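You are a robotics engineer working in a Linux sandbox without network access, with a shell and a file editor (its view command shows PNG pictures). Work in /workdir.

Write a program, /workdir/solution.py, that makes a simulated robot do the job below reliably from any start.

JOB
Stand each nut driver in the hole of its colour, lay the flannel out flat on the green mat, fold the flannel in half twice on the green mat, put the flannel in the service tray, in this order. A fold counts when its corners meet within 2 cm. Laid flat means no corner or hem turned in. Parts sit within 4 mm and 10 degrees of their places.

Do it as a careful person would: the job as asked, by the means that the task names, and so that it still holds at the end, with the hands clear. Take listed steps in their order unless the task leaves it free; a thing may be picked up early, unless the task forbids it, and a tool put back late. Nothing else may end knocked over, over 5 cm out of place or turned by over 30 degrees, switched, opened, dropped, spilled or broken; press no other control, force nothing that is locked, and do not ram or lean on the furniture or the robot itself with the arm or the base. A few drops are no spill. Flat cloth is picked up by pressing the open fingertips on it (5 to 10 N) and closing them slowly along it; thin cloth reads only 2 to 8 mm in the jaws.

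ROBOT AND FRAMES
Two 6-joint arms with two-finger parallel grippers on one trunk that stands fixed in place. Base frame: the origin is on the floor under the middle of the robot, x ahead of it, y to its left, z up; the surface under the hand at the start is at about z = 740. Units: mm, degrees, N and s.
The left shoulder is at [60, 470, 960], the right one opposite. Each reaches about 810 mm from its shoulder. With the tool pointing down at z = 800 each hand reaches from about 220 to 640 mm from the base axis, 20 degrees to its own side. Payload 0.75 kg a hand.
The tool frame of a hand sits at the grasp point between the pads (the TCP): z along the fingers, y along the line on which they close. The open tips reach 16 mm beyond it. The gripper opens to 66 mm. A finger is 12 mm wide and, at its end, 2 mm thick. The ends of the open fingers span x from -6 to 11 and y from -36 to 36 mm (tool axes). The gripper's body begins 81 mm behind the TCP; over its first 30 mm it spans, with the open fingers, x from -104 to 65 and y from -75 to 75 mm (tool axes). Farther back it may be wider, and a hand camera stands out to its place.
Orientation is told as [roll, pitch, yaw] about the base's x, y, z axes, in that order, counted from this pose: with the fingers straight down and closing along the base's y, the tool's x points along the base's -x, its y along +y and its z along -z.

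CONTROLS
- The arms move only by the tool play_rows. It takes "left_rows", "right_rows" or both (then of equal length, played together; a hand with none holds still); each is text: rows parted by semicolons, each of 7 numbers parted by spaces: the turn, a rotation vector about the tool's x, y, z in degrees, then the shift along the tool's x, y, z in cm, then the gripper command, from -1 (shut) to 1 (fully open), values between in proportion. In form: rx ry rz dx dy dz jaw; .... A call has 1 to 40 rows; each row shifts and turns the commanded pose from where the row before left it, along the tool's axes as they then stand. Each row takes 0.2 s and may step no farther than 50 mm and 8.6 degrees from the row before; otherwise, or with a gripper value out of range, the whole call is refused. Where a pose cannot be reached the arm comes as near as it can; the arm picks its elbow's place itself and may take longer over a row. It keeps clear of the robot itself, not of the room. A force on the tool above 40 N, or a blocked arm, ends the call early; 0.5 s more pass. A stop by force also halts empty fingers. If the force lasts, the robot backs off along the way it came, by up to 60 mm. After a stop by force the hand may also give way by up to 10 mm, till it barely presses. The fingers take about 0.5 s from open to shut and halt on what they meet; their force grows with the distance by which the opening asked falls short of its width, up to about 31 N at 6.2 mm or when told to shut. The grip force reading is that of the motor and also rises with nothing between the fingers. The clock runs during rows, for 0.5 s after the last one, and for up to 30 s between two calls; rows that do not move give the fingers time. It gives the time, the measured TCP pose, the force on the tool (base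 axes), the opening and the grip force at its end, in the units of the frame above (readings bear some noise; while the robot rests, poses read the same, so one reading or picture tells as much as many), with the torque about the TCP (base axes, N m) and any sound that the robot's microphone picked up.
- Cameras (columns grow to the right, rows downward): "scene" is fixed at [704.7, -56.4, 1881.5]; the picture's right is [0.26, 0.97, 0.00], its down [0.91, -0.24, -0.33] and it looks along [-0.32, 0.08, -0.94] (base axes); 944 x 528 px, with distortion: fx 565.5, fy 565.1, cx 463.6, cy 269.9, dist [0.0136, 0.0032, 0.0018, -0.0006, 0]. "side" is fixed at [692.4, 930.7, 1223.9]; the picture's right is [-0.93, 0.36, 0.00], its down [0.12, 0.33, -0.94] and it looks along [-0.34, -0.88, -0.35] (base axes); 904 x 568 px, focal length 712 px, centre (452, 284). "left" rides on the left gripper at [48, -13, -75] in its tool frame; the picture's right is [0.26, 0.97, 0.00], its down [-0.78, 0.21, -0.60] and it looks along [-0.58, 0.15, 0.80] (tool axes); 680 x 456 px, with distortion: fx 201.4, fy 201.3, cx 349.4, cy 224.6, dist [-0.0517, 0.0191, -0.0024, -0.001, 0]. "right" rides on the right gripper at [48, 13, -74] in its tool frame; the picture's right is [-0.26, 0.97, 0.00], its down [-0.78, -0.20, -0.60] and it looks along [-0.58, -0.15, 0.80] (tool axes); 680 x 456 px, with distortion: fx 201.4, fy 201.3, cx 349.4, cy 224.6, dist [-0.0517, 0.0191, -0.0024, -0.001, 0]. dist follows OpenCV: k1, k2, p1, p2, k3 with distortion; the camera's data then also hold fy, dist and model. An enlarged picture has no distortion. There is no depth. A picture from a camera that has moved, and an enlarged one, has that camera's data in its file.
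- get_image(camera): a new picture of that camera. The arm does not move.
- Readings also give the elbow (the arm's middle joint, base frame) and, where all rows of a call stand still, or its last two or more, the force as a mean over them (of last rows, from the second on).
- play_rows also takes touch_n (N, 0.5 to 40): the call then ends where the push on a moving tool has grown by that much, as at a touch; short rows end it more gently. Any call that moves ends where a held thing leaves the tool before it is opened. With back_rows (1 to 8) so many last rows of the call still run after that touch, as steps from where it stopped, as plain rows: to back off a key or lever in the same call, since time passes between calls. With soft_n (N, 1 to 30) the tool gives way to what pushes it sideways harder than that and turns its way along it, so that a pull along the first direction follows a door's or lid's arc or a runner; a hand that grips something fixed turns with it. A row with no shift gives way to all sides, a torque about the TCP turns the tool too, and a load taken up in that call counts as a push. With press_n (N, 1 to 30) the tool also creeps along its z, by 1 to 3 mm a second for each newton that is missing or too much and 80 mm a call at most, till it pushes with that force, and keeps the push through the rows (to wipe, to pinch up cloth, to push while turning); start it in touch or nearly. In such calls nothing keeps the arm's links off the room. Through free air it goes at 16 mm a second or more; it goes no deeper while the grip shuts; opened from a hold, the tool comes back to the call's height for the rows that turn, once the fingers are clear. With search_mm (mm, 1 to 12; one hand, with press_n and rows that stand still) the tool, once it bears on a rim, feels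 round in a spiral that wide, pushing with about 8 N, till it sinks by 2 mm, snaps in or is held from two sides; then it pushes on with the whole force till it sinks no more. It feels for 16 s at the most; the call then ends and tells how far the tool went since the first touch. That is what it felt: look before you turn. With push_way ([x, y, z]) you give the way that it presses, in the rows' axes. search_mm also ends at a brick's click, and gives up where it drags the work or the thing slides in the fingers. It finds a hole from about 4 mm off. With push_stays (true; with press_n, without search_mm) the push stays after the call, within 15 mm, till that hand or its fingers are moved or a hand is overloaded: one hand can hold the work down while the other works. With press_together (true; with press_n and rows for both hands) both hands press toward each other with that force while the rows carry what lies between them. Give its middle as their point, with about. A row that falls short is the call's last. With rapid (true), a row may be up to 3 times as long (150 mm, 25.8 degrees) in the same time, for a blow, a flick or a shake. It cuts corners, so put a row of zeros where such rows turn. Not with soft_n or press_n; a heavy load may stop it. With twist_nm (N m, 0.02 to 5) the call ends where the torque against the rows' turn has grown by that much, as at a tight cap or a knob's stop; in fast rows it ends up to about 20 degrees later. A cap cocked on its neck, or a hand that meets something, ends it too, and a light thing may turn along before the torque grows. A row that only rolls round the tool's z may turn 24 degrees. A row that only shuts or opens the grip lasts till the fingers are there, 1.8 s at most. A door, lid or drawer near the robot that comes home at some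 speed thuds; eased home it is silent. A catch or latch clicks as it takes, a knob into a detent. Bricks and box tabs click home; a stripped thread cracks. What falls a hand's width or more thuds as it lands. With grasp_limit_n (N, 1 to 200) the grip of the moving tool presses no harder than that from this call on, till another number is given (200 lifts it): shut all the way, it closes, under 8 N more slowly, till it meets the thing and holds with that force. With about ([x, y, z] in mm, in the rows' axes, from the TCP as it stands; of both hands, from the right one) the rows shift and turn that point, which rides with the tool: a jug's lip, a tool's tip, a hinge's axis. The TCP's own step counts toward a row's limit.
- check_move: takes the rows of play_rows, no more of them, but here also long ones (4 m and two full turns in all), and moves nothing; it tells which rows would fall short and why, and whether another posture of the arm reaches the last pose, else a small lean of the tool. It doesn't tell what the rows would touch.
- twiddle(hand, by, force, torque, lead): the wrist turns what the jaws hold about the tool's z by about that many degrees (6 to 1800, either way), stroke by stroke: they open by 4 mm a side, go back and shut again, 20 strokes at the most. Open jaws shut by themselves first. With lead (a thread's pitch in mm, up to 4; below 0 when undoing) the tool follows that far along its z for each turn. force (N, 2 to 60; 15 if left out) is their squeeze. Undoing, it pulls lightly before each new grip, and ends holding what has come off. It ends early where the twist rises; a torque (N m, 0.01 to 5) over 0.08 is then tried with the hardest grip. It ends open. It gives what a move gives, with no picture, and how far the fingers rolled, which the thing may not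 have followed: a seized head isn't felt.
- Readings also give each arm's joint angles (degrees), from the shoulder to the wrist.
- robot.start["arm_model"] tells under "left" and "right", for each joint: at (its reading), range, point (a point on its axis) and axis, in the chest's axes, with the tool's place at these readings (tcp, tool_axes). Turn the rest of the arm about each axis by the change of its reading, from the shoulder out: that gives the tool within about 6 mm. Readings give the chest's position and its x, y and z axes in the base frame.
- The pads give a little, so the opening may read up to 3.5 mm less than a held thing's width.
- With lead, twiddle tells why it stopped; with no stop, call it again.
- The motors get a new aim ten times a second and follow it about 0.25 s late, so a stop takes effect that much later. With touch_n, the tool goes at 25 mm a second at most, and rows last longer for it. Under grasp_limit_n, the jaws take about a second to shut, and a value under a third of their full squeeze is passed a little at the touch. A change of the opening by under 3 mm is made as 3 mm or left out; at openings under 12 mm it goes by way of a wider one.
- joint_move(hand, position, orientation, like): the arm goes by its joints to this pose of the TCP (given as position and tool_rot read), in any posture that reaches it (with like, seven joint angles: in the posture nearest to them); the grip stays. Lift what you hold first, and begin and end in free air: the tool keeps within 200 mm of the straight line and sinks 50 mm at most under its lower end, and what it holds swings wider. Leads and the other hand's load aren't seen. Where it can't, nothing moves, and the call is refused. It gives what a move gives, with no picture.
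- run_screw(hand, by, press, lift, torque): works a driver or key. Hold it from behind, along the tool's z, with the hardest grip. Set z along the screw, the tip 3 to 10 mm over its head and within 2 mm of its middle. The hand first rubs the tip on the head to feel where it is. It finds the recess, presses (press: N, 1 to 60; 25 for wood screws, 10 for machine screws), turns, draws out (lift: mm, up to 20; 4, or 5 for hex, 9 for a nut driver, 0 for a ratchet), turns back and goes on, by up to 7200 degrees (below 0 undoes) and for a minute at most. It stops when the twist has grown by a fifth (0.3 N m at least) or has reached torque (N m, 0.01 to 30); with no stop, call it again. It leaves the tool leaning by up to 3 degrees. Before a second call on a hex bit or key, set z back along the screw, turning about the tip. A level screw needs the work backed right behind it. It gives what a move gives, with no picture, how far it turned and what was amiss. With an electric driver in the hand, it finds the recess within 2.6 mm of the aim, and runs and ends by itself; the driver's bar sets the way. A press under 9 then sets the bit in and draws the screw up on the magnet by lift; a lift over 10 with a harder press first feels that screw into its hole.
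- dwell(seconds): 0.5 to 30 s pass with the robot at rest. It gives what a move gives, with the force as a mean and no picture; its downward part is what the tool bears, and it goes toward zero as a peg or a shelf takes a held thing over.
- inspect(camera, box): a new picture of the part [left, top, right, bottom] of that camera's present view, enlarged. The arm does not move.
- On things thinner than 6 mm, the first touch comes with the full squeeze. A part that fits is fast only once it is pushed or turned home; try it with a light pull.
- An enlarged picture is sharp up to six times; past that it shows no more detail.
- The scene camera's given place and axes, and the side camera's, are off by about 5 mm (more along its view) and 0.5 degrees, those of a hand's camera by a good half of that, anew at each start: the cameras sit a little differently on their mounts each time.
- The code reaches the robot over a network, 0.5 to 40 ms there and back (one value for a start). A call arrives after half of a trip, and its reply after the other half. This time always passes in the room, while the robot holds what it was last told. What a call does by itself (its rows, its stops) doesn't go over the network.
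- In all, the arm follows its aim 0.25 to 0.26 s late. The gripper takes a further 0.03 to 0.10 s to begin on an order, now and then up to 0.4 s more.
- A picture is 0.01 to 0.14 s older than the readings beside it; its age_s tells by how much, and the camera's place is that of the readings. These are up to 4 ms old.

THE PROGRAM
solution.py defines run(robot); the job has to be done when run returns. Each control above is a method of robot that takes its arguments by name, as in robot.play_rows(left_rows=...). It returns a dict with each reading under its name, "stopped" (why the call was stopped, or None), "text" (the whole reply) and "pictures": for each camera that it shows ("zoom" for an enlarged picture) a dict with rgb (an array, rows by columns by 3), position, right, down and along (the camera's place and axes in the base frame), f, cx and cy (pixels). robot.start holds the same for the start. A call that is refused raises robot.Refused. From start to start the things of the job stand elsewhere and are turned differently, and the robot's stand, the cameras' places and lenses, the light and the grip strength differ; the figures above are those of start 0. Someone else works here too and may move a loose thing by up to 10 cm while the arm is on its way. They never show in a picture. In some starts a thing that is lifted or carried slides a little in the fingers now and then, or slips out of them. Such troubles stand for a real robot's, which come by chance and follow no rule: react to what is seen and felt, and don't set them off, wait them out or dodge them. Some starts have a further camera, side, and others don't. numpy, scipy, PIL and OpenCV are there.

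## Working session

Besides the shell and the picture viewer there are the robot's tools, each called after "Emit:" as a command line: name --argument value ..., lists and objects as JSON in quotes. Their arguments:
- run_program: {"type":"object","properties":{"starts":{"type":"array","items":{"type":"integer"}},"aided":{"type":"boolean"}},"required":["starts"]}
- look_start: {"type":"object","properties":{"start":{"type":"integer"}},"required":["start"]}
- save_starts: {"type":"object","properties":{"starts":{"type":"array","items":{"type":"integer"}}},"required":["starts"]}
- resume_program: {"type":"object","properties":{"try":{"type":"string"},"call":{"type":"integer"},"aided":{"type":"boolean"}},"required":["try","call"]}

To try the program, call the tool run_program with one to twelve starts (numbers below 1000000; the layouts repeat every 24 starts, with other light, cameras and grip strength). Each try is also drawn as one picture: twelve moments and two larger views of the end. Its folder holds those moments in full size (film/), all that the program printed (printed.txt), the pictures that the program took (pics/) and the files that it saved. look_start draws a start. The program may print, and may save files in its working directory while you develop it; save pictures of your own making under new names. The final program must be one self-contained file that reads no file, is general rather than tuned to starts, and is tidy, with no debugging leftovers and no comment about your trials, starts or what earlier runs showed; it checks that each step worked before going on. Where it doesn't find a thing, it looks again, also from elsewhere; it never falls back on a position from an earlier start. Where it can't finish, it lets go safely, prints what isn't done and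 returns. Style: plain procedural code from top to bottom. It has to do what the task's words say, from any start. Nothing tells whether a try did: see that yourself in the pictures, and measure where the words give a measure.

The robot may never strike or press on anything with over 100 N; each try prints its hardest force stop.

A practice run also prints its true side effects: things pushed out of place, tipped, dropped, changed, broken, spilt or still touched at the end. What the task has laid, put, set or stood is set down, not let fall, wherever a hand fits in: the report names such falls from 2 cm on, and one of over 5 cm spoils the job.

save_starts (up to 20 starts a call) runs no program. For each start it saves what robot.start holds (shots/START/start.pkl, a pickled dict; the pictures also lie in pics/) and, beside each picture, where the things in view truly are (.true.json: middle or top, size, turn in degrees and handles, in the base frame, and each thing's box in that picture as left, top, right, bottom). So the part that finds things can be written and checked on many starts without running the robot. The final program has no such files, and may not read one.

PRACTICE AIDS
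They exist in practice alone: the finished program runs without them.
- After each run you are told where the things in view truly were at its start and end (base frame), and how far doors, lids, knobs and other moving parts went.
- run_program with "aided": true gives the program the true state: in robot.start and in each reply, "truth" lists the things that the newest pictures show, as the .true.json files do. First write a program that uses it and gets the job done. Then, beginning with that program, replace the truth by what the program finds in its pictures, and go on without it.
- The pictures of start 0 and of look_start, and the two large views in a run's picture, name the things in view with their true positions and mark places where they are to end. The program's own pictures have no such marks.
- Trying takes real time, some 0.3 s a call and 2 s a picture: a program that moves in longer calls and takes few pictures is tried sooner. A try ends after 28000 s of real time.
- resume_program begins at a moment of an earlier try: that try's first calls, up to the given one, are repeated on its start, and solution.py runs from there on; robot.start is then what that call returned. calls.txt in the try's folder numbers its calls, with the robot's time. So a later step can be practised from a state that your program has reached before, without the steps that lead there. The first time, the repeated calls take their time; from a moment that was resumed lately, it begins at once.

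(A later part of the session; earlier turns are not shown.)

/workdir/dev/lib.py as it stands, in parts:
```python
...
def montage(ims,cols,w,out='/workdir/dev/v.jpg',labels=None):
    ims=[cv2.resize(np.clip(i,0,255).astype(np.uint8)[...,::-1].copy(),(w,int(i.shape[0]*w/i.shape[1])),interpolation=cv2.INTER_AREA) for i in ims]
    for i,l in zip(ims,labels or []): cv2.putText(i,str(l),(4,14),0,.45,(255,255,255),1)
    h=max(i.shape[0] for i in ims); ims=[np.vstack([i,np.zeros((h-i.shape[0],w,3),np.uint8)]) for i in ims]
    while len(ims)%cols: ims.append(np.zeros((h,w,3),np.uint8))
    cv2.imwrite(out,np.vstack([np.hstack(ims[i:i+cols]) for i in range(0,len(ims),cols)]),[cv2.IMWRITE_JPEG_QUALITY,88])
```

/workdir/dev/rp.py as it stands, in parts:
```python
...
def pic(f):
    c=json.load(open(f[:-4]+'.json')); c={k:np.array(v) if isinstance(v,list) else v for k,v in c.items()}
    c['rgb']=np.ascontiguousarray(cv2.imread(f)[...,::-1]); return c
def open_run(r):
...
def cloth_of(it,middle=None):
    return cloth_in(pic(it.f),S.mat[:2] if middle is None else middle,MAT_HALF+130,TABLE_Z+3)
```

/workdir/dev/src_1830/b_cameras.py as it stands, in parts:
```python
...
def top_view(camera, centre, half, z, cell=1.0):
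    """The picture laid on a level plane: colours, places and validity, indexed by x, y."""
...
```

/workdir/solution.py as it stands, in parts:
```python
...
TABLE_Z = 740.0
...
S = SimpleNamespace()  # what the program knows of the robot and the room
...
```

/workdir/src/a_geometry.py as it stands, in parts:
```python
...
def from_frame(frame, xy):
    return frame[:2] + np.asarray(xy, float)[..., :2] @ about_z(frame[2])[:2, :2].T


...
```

View /workdir/dev/v1.jpg

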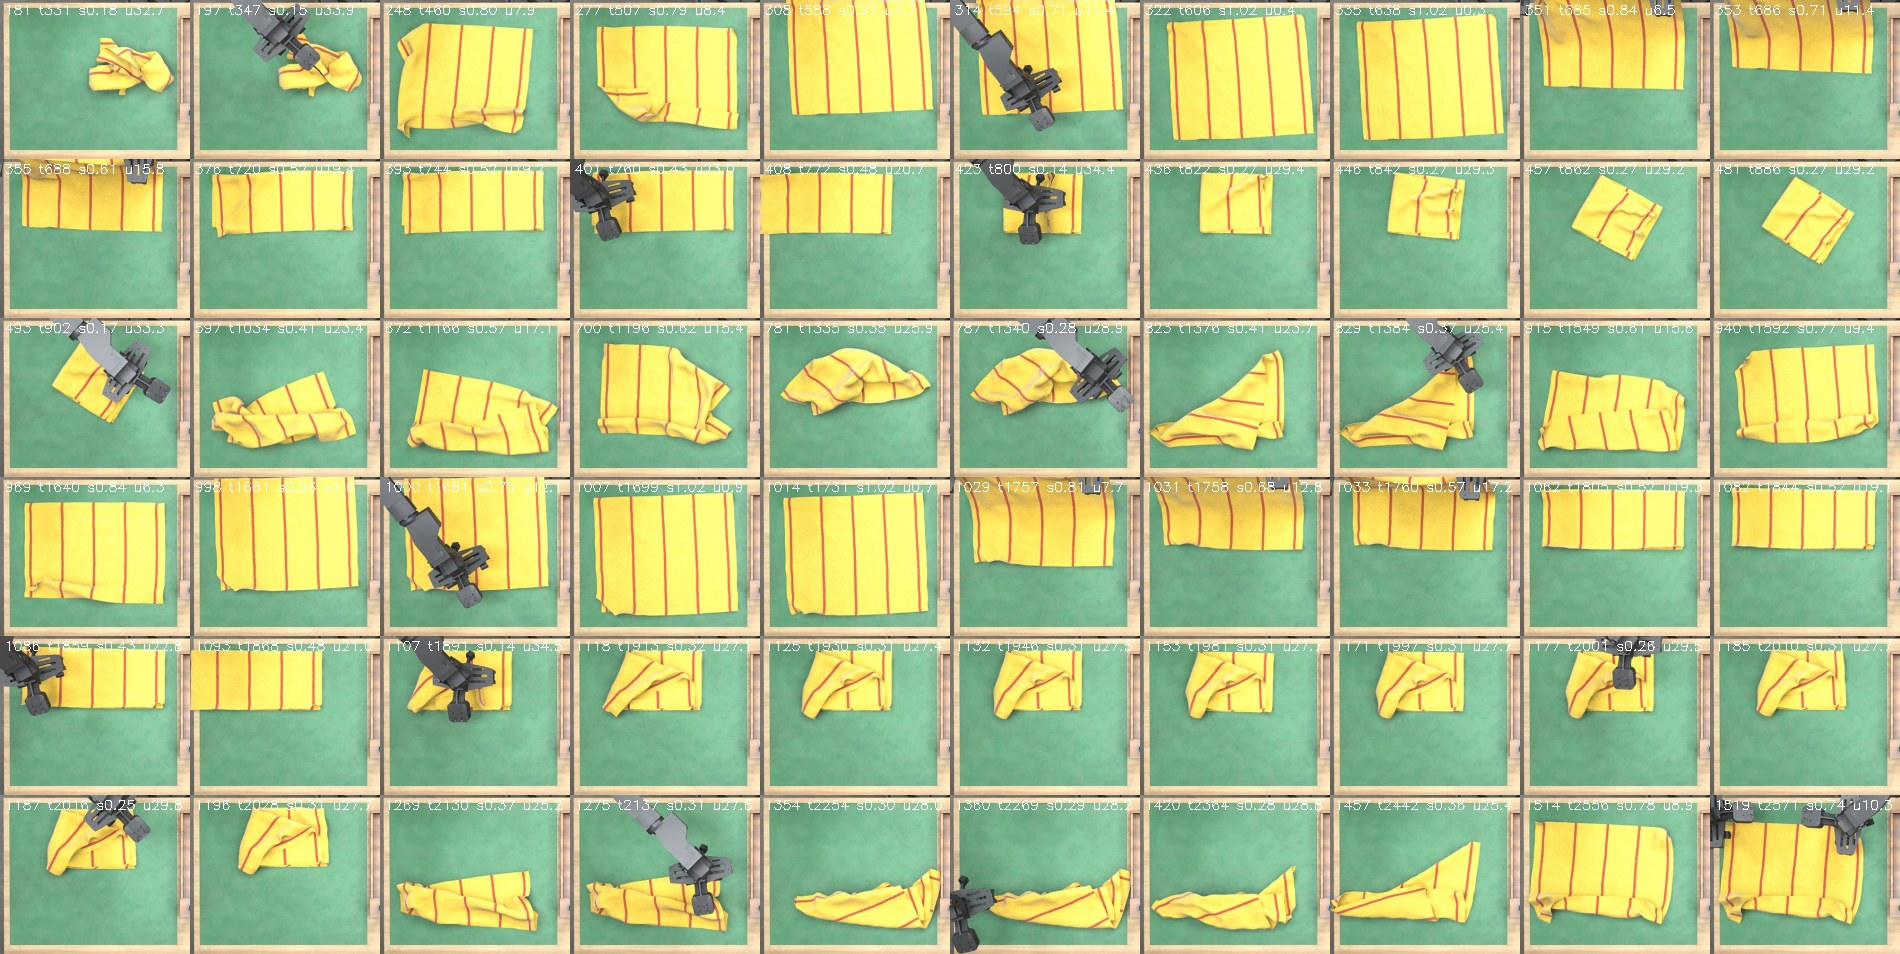

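View /workdir/dev/v2.jpg

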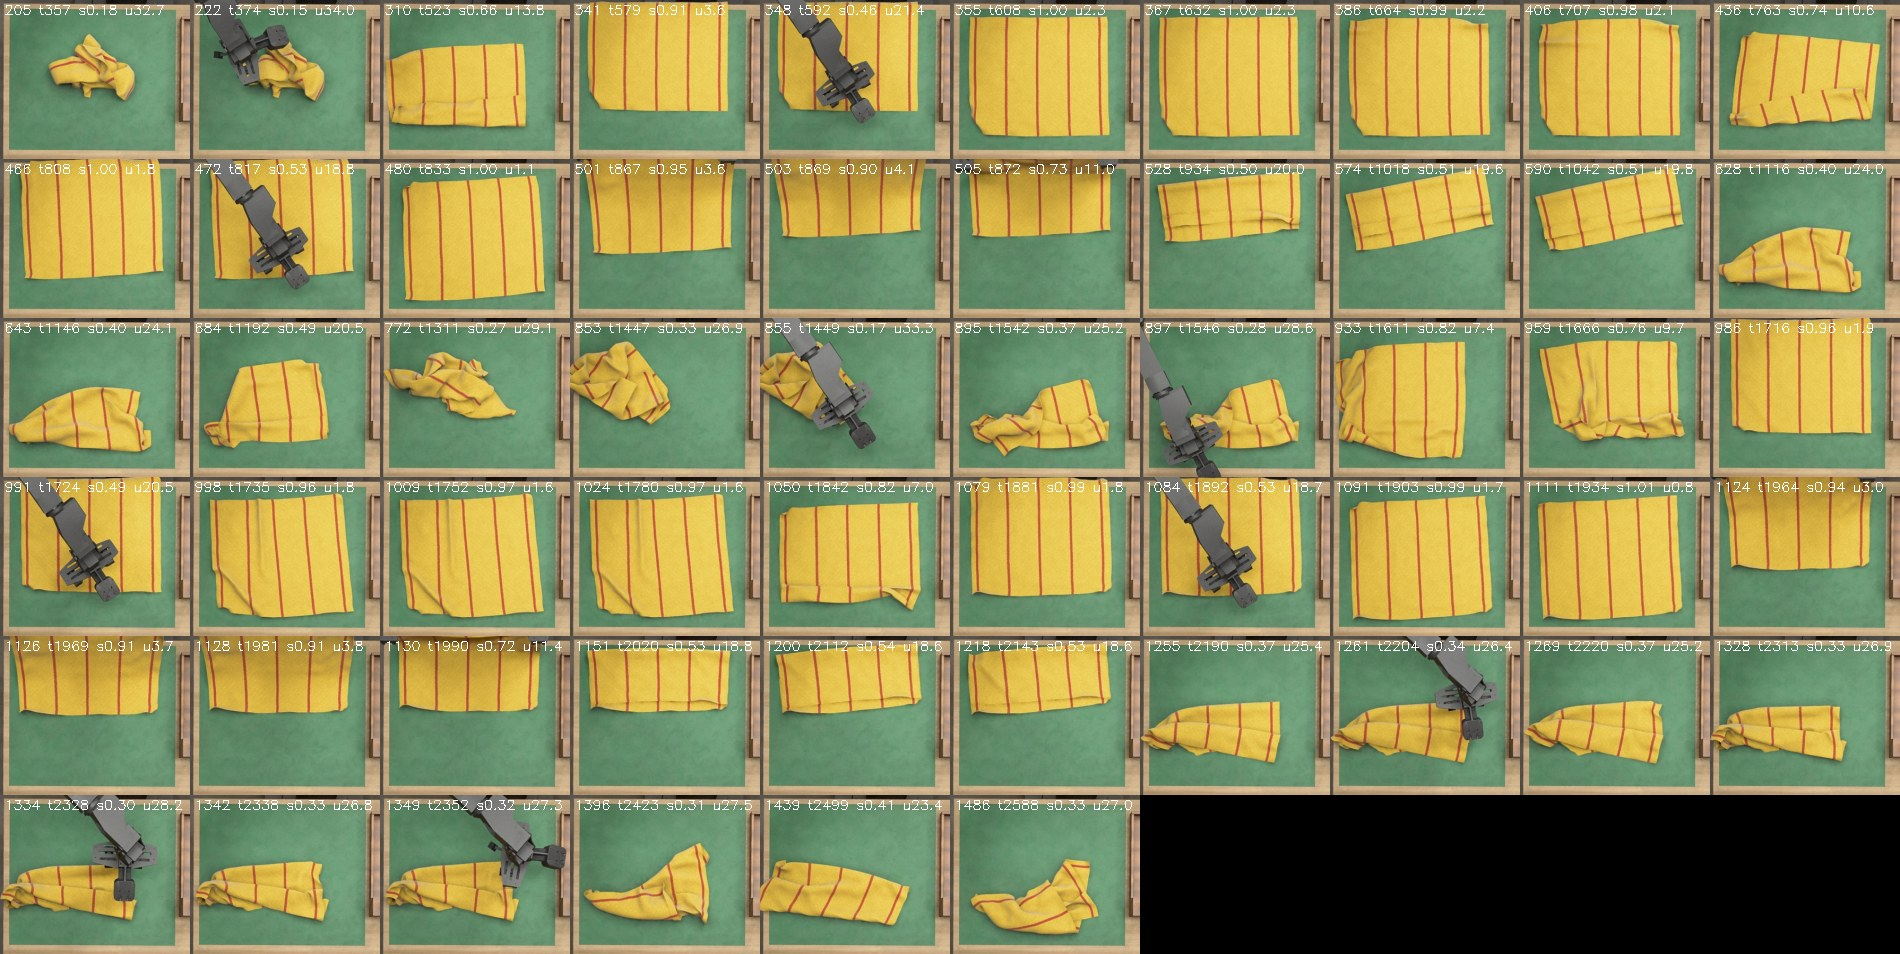

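```bash
cd /workdir; cat > dev/t88.py <<'E'
# folded states only, larger
exec(open('/workdir/dev/rp.py').read())
ims=[]; labs=[]
for a in sys.argv[3:]:
    r,ns=a.split(':'); items=open_run(r)
    for n in ns.split(','):
        lo,hi=map(int,n.split('-')) if '-' in n else (int(n),)*2
        for it in items:
            if it.kind=='scenez' and lo<=it.n<=hi:
                cam=pic(it.f); ok=False
                for mid in (S.mat[:2],from_frame(S.mat,[0,200])):
                    c=cloth_of(it,mid)
                    if c is not None and (not ok or c.share>ok.share+.01): ok=c
                if not ok: continue
                half=max(np.ptp(ok.outline,axis=0))/2+18; half=min(max(half,50),260)
                ims.append(top_view(cam,(ok.outline.max(0)+ok.outline.min(0))/2,half,TABLE_Z+5,2*half/int(sys.argv[2]))[0]); labs.append('%s %d t%.0f'%(r[4:],it.n,it.t))
montage(ims,int(sys.argv[1]),int(sys.argv[2]),labels=labs)
E
python3 - <<'E'
exec(open('/workdir/dev/rp.py').read())
for s in (200,201,202,203,204,205,206,207,208,209,210,211):
    items=open_run('107_%d'%s); out=[]
    z=[it for it in items if it.kind=='scenez']; f0=np.median([it.focal for it in z])
    print(s,[(it.n,int(it.t)) for it in z if it.focal>1.6*f0 and it.t>400], z[-1].n)
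E
```

```text
200 [(365, 649), (366, 651), (385, 696), (386, 696)] 474
201 [(377, 720), (378, 721), (394, 745), (395, 745), (1063, 1808), (1064, 1809), (1083, 1844), (1084, 1852)] 1611
202 [(472, 848), (473, 851), (492, 891), (493, 893)] 578
203 [(399, 668), (400, 670), (420, 696), (421, 705), (681, 1155), (682, 1155), (997, 1685), (998, 1688), (1011, 1710), (1012, 1711), (1337, 2284), (1338, 2284)] 1609
204 [(421, 744), (422, 746), (439, 784), (440, 785)] 532
205 [(365, 622), (366, 631), (751, 1266), (752, 1266), (773, 1315), (774, 1316)] 868
206 [(519, 898), (520, 899), (560, 962), (561, 963), (849, 1458), (850, 1460), (863, 1485), (864, 1487), (1184, 2032), (1185, 2032), (1204, 2067), (1205, 2069)] 1580
207 [(467, 805), (468, 805), (509, 876), (510, 877)] 603
208 [(383, 656), (384, 656), (401, 696), (402, 697)] 492
209 [(1207, 2046), (1208, 2047), (1234, 2100), (1235, 2101)] 1582
210 [(381, 656), (382, 658), (403, 689), (404, 689), (946, 1547), (947, 1547), (1000, 1638), (1001, 1642)] 1089
211 [(529, 935), (530, 937), (575, 1018), (1152, 2020), (1153, 2022)] 1576
```

```bash
cd /workdir; python3 dev/t88.py 6 310 107_202:471-473,491-493,505-578 107_205:750-752,772-774,786-868
```

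```text
(no output)
```

View /workdir/dev/v.jpg

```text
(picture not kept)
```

```bash
cd /workdir; python3 - <<'E'
exec(open('/workdir/dev/rp.py').read())
for s,lo in ((210,940),(203,395),(211,500),(206,560),(201,390),(205,360),(209,1200)):
    items=open_run('107_%d'%s); print(s,[it.n for it in items if it.kind=='scenez' and it.n>lo][:62 if s in(203,) else 24])
E
python3 dev/t88.py 7 265 107_210:945-947,999-1001,1015-1089 107_211:528-530,574,1151-1153,1200 107_205:364 107_209:1206,1233
```

```text
210 [945, 946, 947, 999, 1000, 1001, 1006, 1013, 1017, 1028, 1030, 1032, 1036, 1050, 1051, 1053, 1060, 1062, 1080, 1082, 1089]
203 [398, 399, 400, 419, 420, 421, 424, 431, 437, 448, 450, 453, 457, 458, 459, 470, 475, 481, 539, 542, 577, 582, 605, 607, 614, 621, 630, 632, 634, 661, 664, 671, 673, 680, 681, 682, 717, 722, 726, 734, 737, 745, 749, 786, 790, 799, 803, 886, 889, 896, 901, 927, 929, 936, 943, 953, 955, 957, 985, 989, 996, 997]
211 [501, 503, 505, 528, 529, 530, 574, 575, 580, 582, 590, 593, 628, 634, 643, 649, 684, 689, 772, 776, 853, 855, 895, 897]
206 [561, 563, 570, 574, 585, 587, 589, 595, 599, 613, 615, 621, 629, 634, 652, 653, 655, 659, 707, 715, 735, 742, 765, 769]
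201 [393, 394, 395, 401, 408, 412, 423, 425, 427, 432, 436, 446, 457, 481, 486, 493, 597, 599, 672, 680, 700, 702, 781, 787]
205 [364, 365, 366, 414, 420, 424, 432, 439, 447, 453, 501, 507, 566, 572, 580, 586, 611, 613, 620, 624, 644, 651, 677, 683]
209 [1206, 1207, 1208, 1233, 1234, 1235, 1238, 1245, 1249, 1259, 1261, 1263, 1266, 1270, 1280, 1300, 1305, 1309, 1317, 1319, 1364, 1370, 1409, 1411]
```

View /workdir/dev/v.jpg

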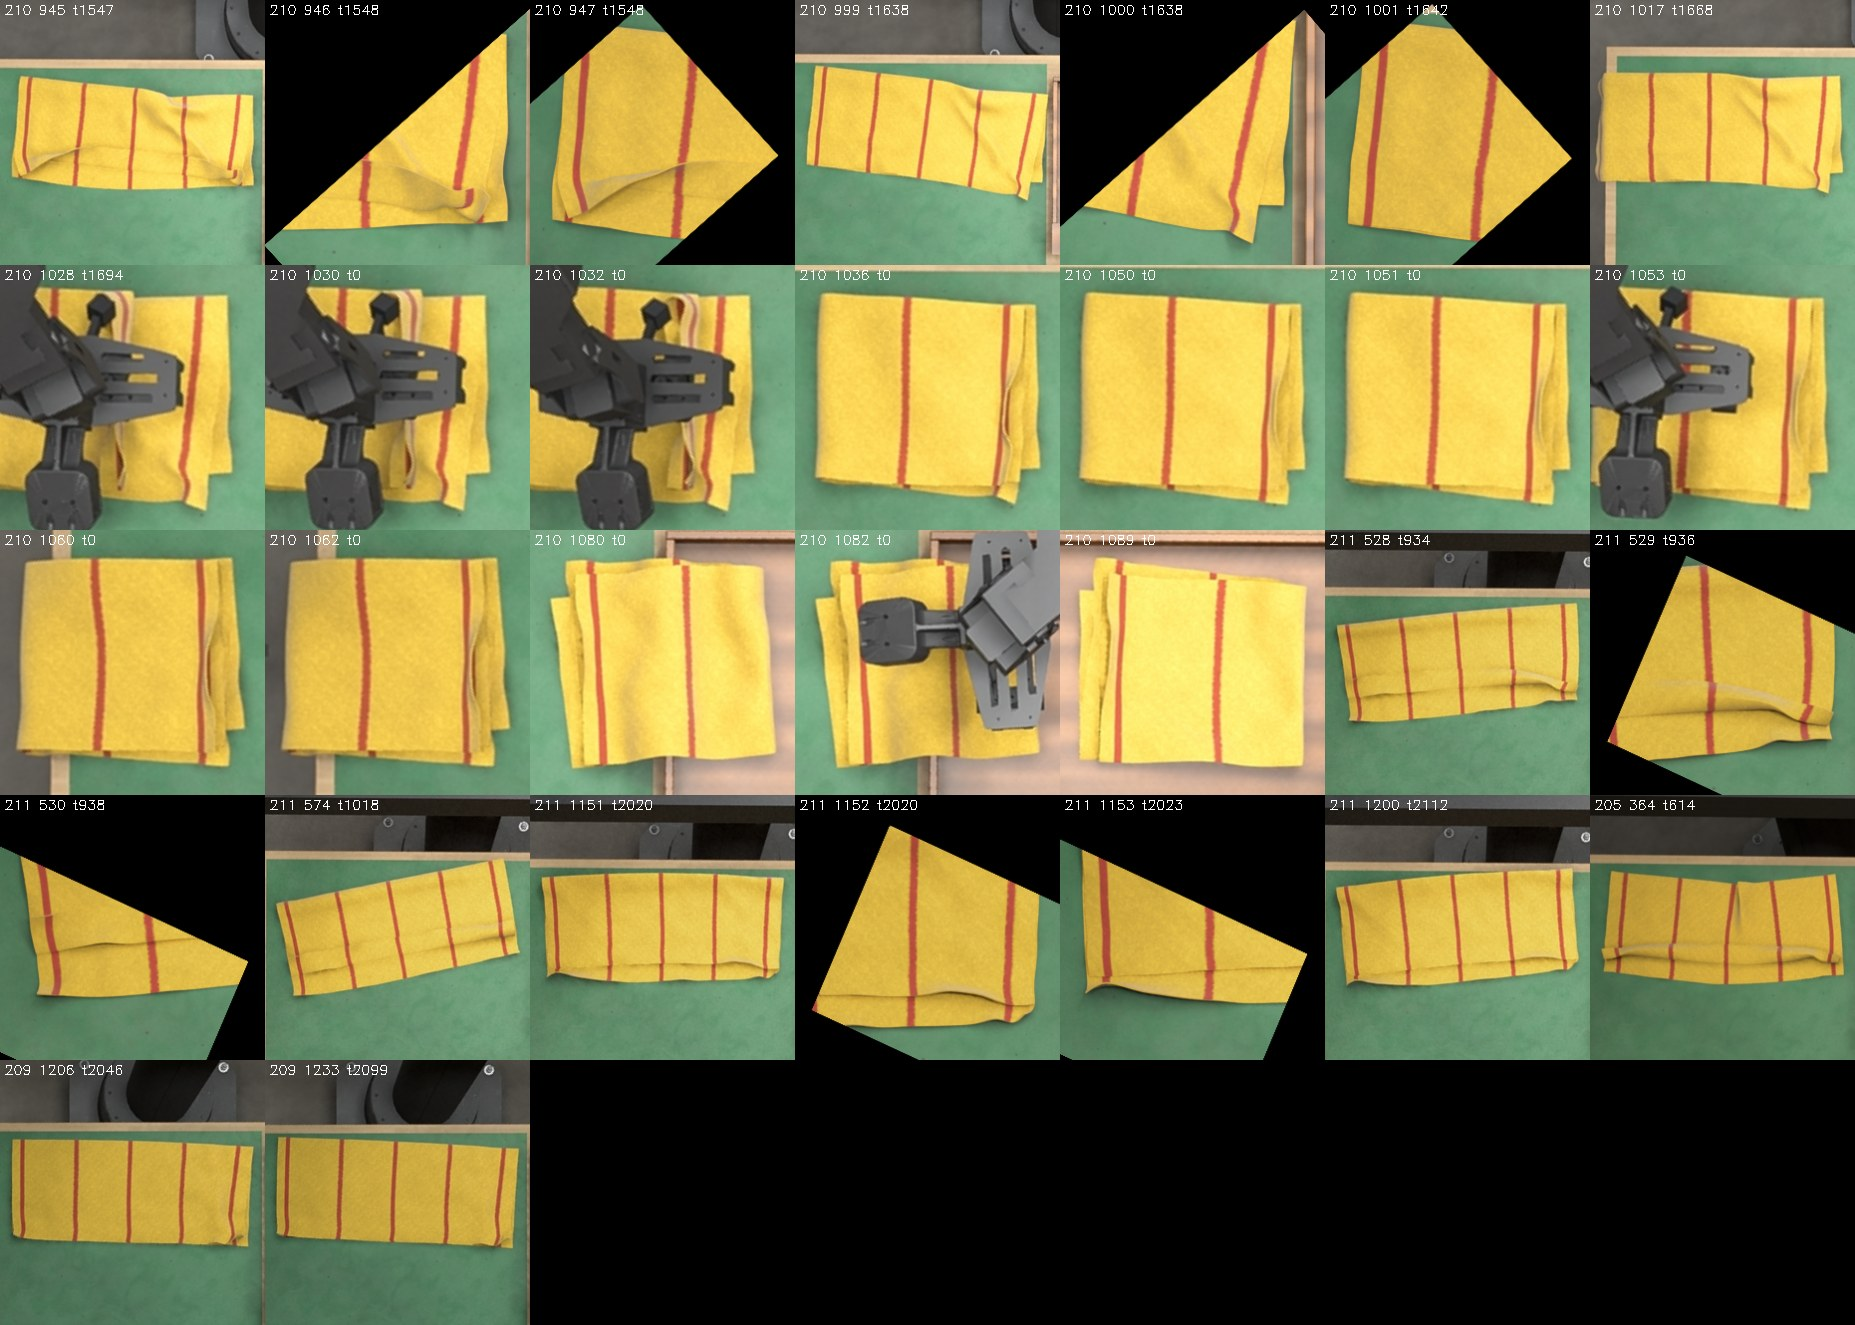

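```bash
cd /workdir; wc -l src/*.py; cat src/l_folding.py
```

```text
   196 src/a_geometry.py
   115 src/b_cameras.py
   239 src/c_landmarks.py
   301 src/d_motion.py
    64 src/e_survey.py
   248 src/f_drivers.py
   196 src/g_standing.py
   207 src/h_cloth_sight.py
    66 src/i_hanging_sight.py
   342 src/j_cloth_moves.py
   293 src/k_spreading.py
   291 src/l_folding.py
   126 src/m_stowing.py
    86 src/y_dev.py
    26 src/z_run.py
  2796 total
# ---------------------------------------------------------------- the first fold, with both hands

STRIP_DEPTH = 166.0  # of the flannel folded once


def take_near_edge(cloth):
    """Take the edge that faces the robot by both its ends, the hands facing each other; returns how far from the corners."""
    for _ in range(6):
        near_left, near_right, far_right, far_left = four_corners(cloth)
        way = heading(far_left + far_right - near_left - near_right)
        for inset, skew in itertools.product((24.0, 18.0, 12.0), (0, 6, 12)):
            step = inset * unit(near_right - near_left)
            plans = [plan_sweep("left", near_left + step, way + skew, way + skew - 90),
                     plan_sweep("right", near_right - step, way, way + 90)]
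            if all(plans):
                return sweep(plans, cloth) and inset
        cloth = slide_flat(cloth, from_frame(S.mat, [max(-194, 250 - S.mat[0]), 226]) - near_left)
    raise Mishap("the near edge of the flannel is out of reach")


def far_edge(way):
    """The left and the right corner of the edge that lies farthest along a heading, and the distance between them."""
    cloth = cloth_on_table()
    describe(cloth)  # DEV
    if cloth is None:
        raise Mishap("the flannel is not to be seen")
    corners = np.array([outermost(cloth, way + side) for side in (45, -45)])
    return corners, length(corners[1] - corners[0])


def draw_near(inset):
    """Raise the held edge over the near side of the mat till the far edge is in reach; returns that edge."""
    held = np.array([aimed_at(hand)[0][:2] for hand in HANDS])
    wanted, side = near_limit() + STRIP_DEPTH - 8, min(to_frame(S.mat, held[0])[1], 185.0)
    reached = lambda tilt: low_pose("left", [from_frame(S.mat, [wanted - FLAP + 9, side])], S.mat[2] - 90,
                                    S.mat[2] + 180, tilt, TABLE_Z + 20)
    while side < 220 - inset and not reached(5):
        side += 4
    while wanted > -74 and not reached(-10):
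        wanted -= 4
    ends = from_frame(S.mat, [max(-205, 205 - S.mat[0]), side] - np.array([[0, 0], [0, length(held[1] - held[0])]]))
    height = STRIP_DEPTH - 26
    lead_edge(dict(zip(HANDS, (held + ends) / 2)), S.mat[2], 0.6 * height, 0)
    for _ in range(4):
        lead_edge(dict(zip(HANDS, ends)), S.mat[2], height, 0)
        corners, size = far_edge(S.mat[2])
        if abs(size - LONG_SIDE) > 22:
            raise Mishap("the far edge of the flannel is not to be seen")
        beyond = to_frame(S.mat, corners)[:, 0].min() - wanted
        log("beyond", beyond, height)  # DEV
        if beyond < 10:
            break
        height += beyond
    return corners, size


def comb_corner(corner, way, side, back):
    """Stroke the top layer out along a heading, toward the corner on one side of it."""
    comb(corner - 24 * direction(way + 2 * side) - back * direction(way), way, 2)


def lay_over(inset):
    """Lead the held edge over to the far one, let go, and stroke its corners out."""
    span, (corners, size) = span_of(aimed_at), draw_near(inset)

    def lead(short, height, tilt):
        way = heading(corners[1] - corners[0]) + 90
        ends = corners.mean(0) + np.array([[-span], [span]]) / 2 * direction(way - 90) - (FLAP + short) * direction(way)
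        lead_edge(dict(zip(HANDS, ends)), way, height, tilt)
        return way

    seen, seen_size = far_edge(lead(135, 143, 0))
    log("far edge", seen - corners, size, seen_size)  # DEV
    if abs(seen_size - size) < 6:
        corners = seen
    for station in ((90, 110, 0), (42, 66, 10), (10, 30, 20)):
        lead(*station)
    settle(HANDS, 2.5)
    way = lead(0, 19, 20)
    gaps("lowered", way, 1)  # DEV
    leave_edge()
    gaps("released", way, 1)  # DEV
    for corner, side in zip(corners[::-1], (-45, 45)):
        comb_corner(corner, way, side, 72)
    gaps("combed", way, 1)  # DEV


def depths_of(cloth, way):
    """Near both ends of the edge that lies farthest along a heading, how far it is back to the fold."""
    lanes, steps = np.linspace(0.08, 0.92, 22), np.arange(-30.0, 270.0)
    left, right = (outermost(cloth, way + side) for side in (45, -45))
    starts, back = left + lanes[:, None] * (right - left), -direction(way)
    depths = np.sum(value_at(cloth, cloth.mask, starts[:, None] + steps[:, None] * back), 1)
    eye = camera_at("scene")["position"]
    depths -= 5 * np.abs((eye[:2] - starts) @ back - depths) / (eye[2] - TABLE_Z)
    log("DEPTHS", depths.round().astype(int))  # DEV
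    return np.polyval(np.polyfit(lanes, depths, 1), [0.08, 0.92])


def check_fold(cloth, way, size, depth):
    """The outline has this size, and the stripes their places, only where the corners meet."""
    corners = np.array([outermost(cloth, way + side) for side in DIAGONALS])
    sides, depths = sides_of(corners), depths_of(cloth, way)
    log("FOLDED?", sides, depths, sides_of(oblong(cloth))[:2], "share %.3f" % cloth.share)  # DEV
    stray = stray_stripes(cloth, way + 90 * (size > depth))
    if len(stray) or np.abs(depths - depth).max() > 10 or np.abs(sides - [size, depth] * 2).max() > 20:
        raise Mishap("the corners of a fold do not meet")


def fold_once(inset):
    """Lay the held near edge on the far one, and pat the corners and the fold flat; returns how the flannel then lies."""
    lay_over(inset)
    strip = slide_on_to_mat(look_at_cloth(), STRIP_DEPTH)
    way = squareness(strip)
    for side in [side for side in (45, -45) if creased(strip, way + side)]:
        for back in (88, 66):
            comb_corner(outermost(strip, way + side), way, side, back)
    for side in (45, -45):
        pat_corner(strip, way + side, 2)
    pat(oblong(strip)[1] + 10 * direction(way) + np.outer([196, 165, 130, 100, 75, 50, 28, 10], direction(way + 90)), 2)
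    strip = look_at_cloth()
    gaps("patted", way, 1); corner_snaps(strip, way); save_state("fold1")  # DEV
    check_fold(strip, squareness(strip), LONG_SIDE, STRIP_DEPTH)
    if any(creased(strip, way + side) for side in (45, -45)):
        raise Mishap("a hem is turned in at the first fold")
    return strip


# ---------------------------------------------------------------- the second fold, with the right hand
# Taken up from the mat, layers slide on each other. They are held fast only where they jut out, so that
# a finger gets under them: over the table's right edge, and over the tray's wall.

PACKET_LENGTH = 196.0  # of the flannel folded twice
TABLE_EDGE, OVERHANG = -253.0, 31.0  # in the mat's y
GRIP_LANE, BITE = 86.0, 46.0  # how far from the first fold the end of the strip is held, and how far from its hem
# The way of the held end: the share of the distance, the height, and by how much the fingertips trail.
FOLD_COURSE = ((0.01, 14, -30), (0.05, 26, 15), (0.13, 34, 50), (0.35, 42, 35), (0.7, 46, 5), (0.88, 46, -5))


def slide_to_edge(cloth, lane):
    """Slide the folded flannel till its right end juts out over the table's edge.

    That end droops, so its place is reckoned from the other one. Returns how the flannel lies, and both ends of a lane along it.
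    """
    size = sides_of(oblong(cloth))[0]
    for _ in range(5):
        way = squareness(cloth) - 90
        left = oblong(cloth)[0] + lane * direction(way + 90)
        right = left + size * direction(way)
        x, y = to_frame(S.mat, right)
        log("EDGE", size, x, y, wrap(way + 90 - S.mat[2]))  # DEV
        if abs(y - TABLE_EDGE + OVERHANG) < 8 and -15 < x - lane - near_limit() < 45:
            return cloth, left, right
        shift = from_frame(S.mat, [near_limit() + lane + np.clip(x - lane - near_limit(), 0, 20), TABLE_EDGE - OVERHANG]) - right
        along = np.arange(85, size - 60, 10)[::1 if shift @ direction(way) > 0 else -1, None]
        slide(cloth, right + (STRIP_DEPTH / 2 - lane) * direction(way + 90) - along * direction(way), shift, wrap(S.mat[2] - 90 - way))
        cloth = look_at_cloth()
    raise Mishap("the flannel could not be slid to the table's edge")


def take_jutting_end(hand, cloth, spot, way, heights, tilt):
    """Bring a fingertip up to a spot under an end that juts out along a heading, and shut the other finger on it."""
    toe = lambda opening: TIP + [0, -np.sign(axes[2, 1]) * opening / 2, 0]
    before = spot + 55 * direction(way)
    for less in (0, 4, 8, 12):
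        axes = tipped(tool_axes(S.mat[2] + wrap(way + 90 - S.mat[2], 180)), way + 180, tilt - less)
        options = [q for q in postures(hand, above_mat(before, heights[0]), axes, toe(FULLY_OPEN), 1) if q[4] > 0]
        if options:
            break
    else:
        return False
    travel(hand, options[0], FULLY_OPEN, TABLE_Z + 130)
    settle([hand], 2.0, toe(FULLY_OPEN))
    if not lies_as_before(cloth):
        return False
    move(hand, above_mat(spot, heights[0]), axes, toe(FULLY_OPEN), step=10)
    move(hand, above_mat(spot, heights[1]), axes, toe(FULLY_OPEN), step=7)
    tipsnap([hand], 60)  # DEV
    openings, path = np.r_[np.linspace(FULLY_OPEN, 16, 7), 0, 0, 0], [S.goal[hand]]
    for opening in openings:
        path.append(solve_near(hand, above_mat(spot, heights[1] + 6 - opening / 11), axes, path[-1], toe(opening)))
    follow({hand: path[1:]}, openings)
    log("HELD fold", width(hand), S.last[hand + "_grasp_force"]); tipsnap([hand], 60)  # DEV
    if holds_cloth(hand):
        return True
    set_opening([hand], FULLY_OPEN)
    move(hand, above_mat(before, heights[1] - 10), axes, toe(FULLY_OPEN), step=12)
    return False


def take_at_edge(cloth, lane, low):
    """With the right hand, take the right end of the folded flannel at the table's edge.

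    Returns the left end of the lane in which it is held.
    """
    for _ in range(4):
        cloth, left, right = slide_to_edge(cloth, lane)
        way, bite = heading(right - left), TABLE_EDGE - 5 - to_frame(S.mat, right)[1]
        save_state("edge%d" % S.count)  # DEV
        if take_jutting_end("right", cloth, right - bite * direction(way), way, (low, 0), 62):
            return left
        cloth = look_at_cloth()
        cloth = slide_flat(cloth, 70 * direction(S.mat[2] + 90)) if to_frame(S.mat, cloth.outline)[:, 1].min() < TABLE_EDGE else cloth
    raise Mishap("the end of the folded flannel could not be taken")


def fold_marks(tip, way):
    """How far ahead of the fingertips lie the fold, the upper half's second stripe and the lower half's hem; nan if hidden."""
    cloth, steps, ahead = cloth_on_table(), np.arange(-240.0, 150.0), direction(way)
    if cloth is None:
        return np.full(3, np.nan)
    lanes = tip + np.arange(-70, 71, 3)[:, None, None] * across(ahead) + steps[:, None] * ahead
    seen, bare, red = (value_at(cloth, layer, lanes) > 0.5 for layer in (cloth.coloured, cloth.ground, cloth.stripes))
    marks = []
    for sign in (1, -1):
        first = np.argmax(seen[:, ::sign], 1)
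        clear = [i > 8 and row[i - 8:i - 3].all() for row, i in zip(bare[:, ::sign], first)]
        marks.append(np.median(steps[::sign][first[clear]]) if sum(clear) > 3 else np.nan)
    eye = camera_at("scene")["position"]
    stripe = steps[np.nonzero(red)[1]] + 14 * (eye[:2] - tip) @ ahead / (eye[2] - TABLE_Z)
    stripe = stripe[(stripe > -88) & (stripe < -32)]
    log("MARKS", np.array([marks[0], np.median(stripe) if len(stripe) else np.nan, marks[1]]), len(stripe))  # DEV
    return np.array([marks[0], np.median(stripe) if len(stripe) > 24 else np.nan, marks[1]])


def turn_over(left):
    """Lead the held end over the strip till its stripes show that the hems will meet, and lower it.

    Returns the heading of that move, and the length of the lower half.
    """
    start = aimed_at("right")[0][:2]
    way, run = heading(left - start), length(left - start) - BITE
    for share, height, tilt in FOLD_COURSE:
        tip = start + share * run * direction(way)
        lead_edge({"right": tip}, way, height, tilt, 0, 66.0 * share)
    marks = np.array([np.nan, BITE - HEM - STRIPE_PITCH + 2, length(left - tip)])
    for _ in range(3):
        seen = fold_marks(tip, way)
        marks = np.where(np.isnan(seen), marks, seen)
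        lack = marks[2] - marks[1] - HEM - STRIPE_PITCH - 7
        log("LACK %.1f" % lack)  # DEV
        if lack < 4 or length(tip - start) + lack > run + 30:
            break
        tip, marks[2] = tip + lack * direction(way), marks[2] - lack
        lead_edge({"right": tip}, way, 46, -10, 0, 66.0)
    tip = tip + np.clip(lack + 9, 0, 12) * direction(way)
    lead_edge({"right": tip}, way, 22, -15, 0, 66.0)
    settle(["right"], 2.0)
    fold, _, hem = fold_marks(tip, way)
    gaps("lowered", way); zsnap(square_round(tip, 130, TABLE_Z + 10))  # DEV
    return way, np.nan_to_num(hem - fold, nan=PACKET_LENGTH)


def fold_again(strip):
    """Turn the right end of the strip over and lay it on the left one."""
    way, lower_half = turn_over(take_at_edge(strip, GRIP_LANE, -42))
    openings = np.arange(10.0, 61.0, 10.0)
    shifts = openings[:, None] * at_height(1.1 * direction(way), 0.13)
    follow({"right": [line("right", S.goal["right"], aimed_at("right")[0] + shift)[-1] for shift in shifts]}, openings)
    draw_off({"right": 50 * UP}, 12)
    for _ in range(3):
        packet = look_at_cloth()
        gaps("released", way); topsnap(packet.middle, 130)  # DEV
        corner, stray = oblong(packet)[3], stray_stripes(packet, squareness(packet) + 90)
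        if not len(stray):
            break
        tip = stray[np.argmax(length(stray - corner))]
        comb(tip + 22 * unit(tip - corner), heading(corner - tip), 4)
    comb(corner - 76 * direction(way - 40), way - 40, 4)
    gaps("combed", way)  # DEV
    pat_corner(packet, way - 45, 4)
    packet = look_at_cloth()
    gaps("patted", way); topsnap(packet.middle, 130); zsnap(square_round(packet.middle, 110, TABLE_Z)); save_state("fold2")  # DEV
    log("LOWER HALF", lower_half)  # DEV
    check_fold(packet, squareness(packet) + 90, STRIP_DEPTH, lower_half + 7)


def fold_flannel(folded=False):
    """Lay the flannel flat and fold it twice; where a fold goes wrong, begin afresh."""
    for _ in range(12):
        cloth = spread_flannel(folded)
        save_state("flat")  # DEV
        try:
            inset = take_near_edge(cloth)
            folded = bool(inset)
            if inset:
                return fold_again(fold_once(inset))
        except Mishap as mishap:
            tell_of(mishap)
            put_down()
    raise Trouble("the folds did not meet")
```

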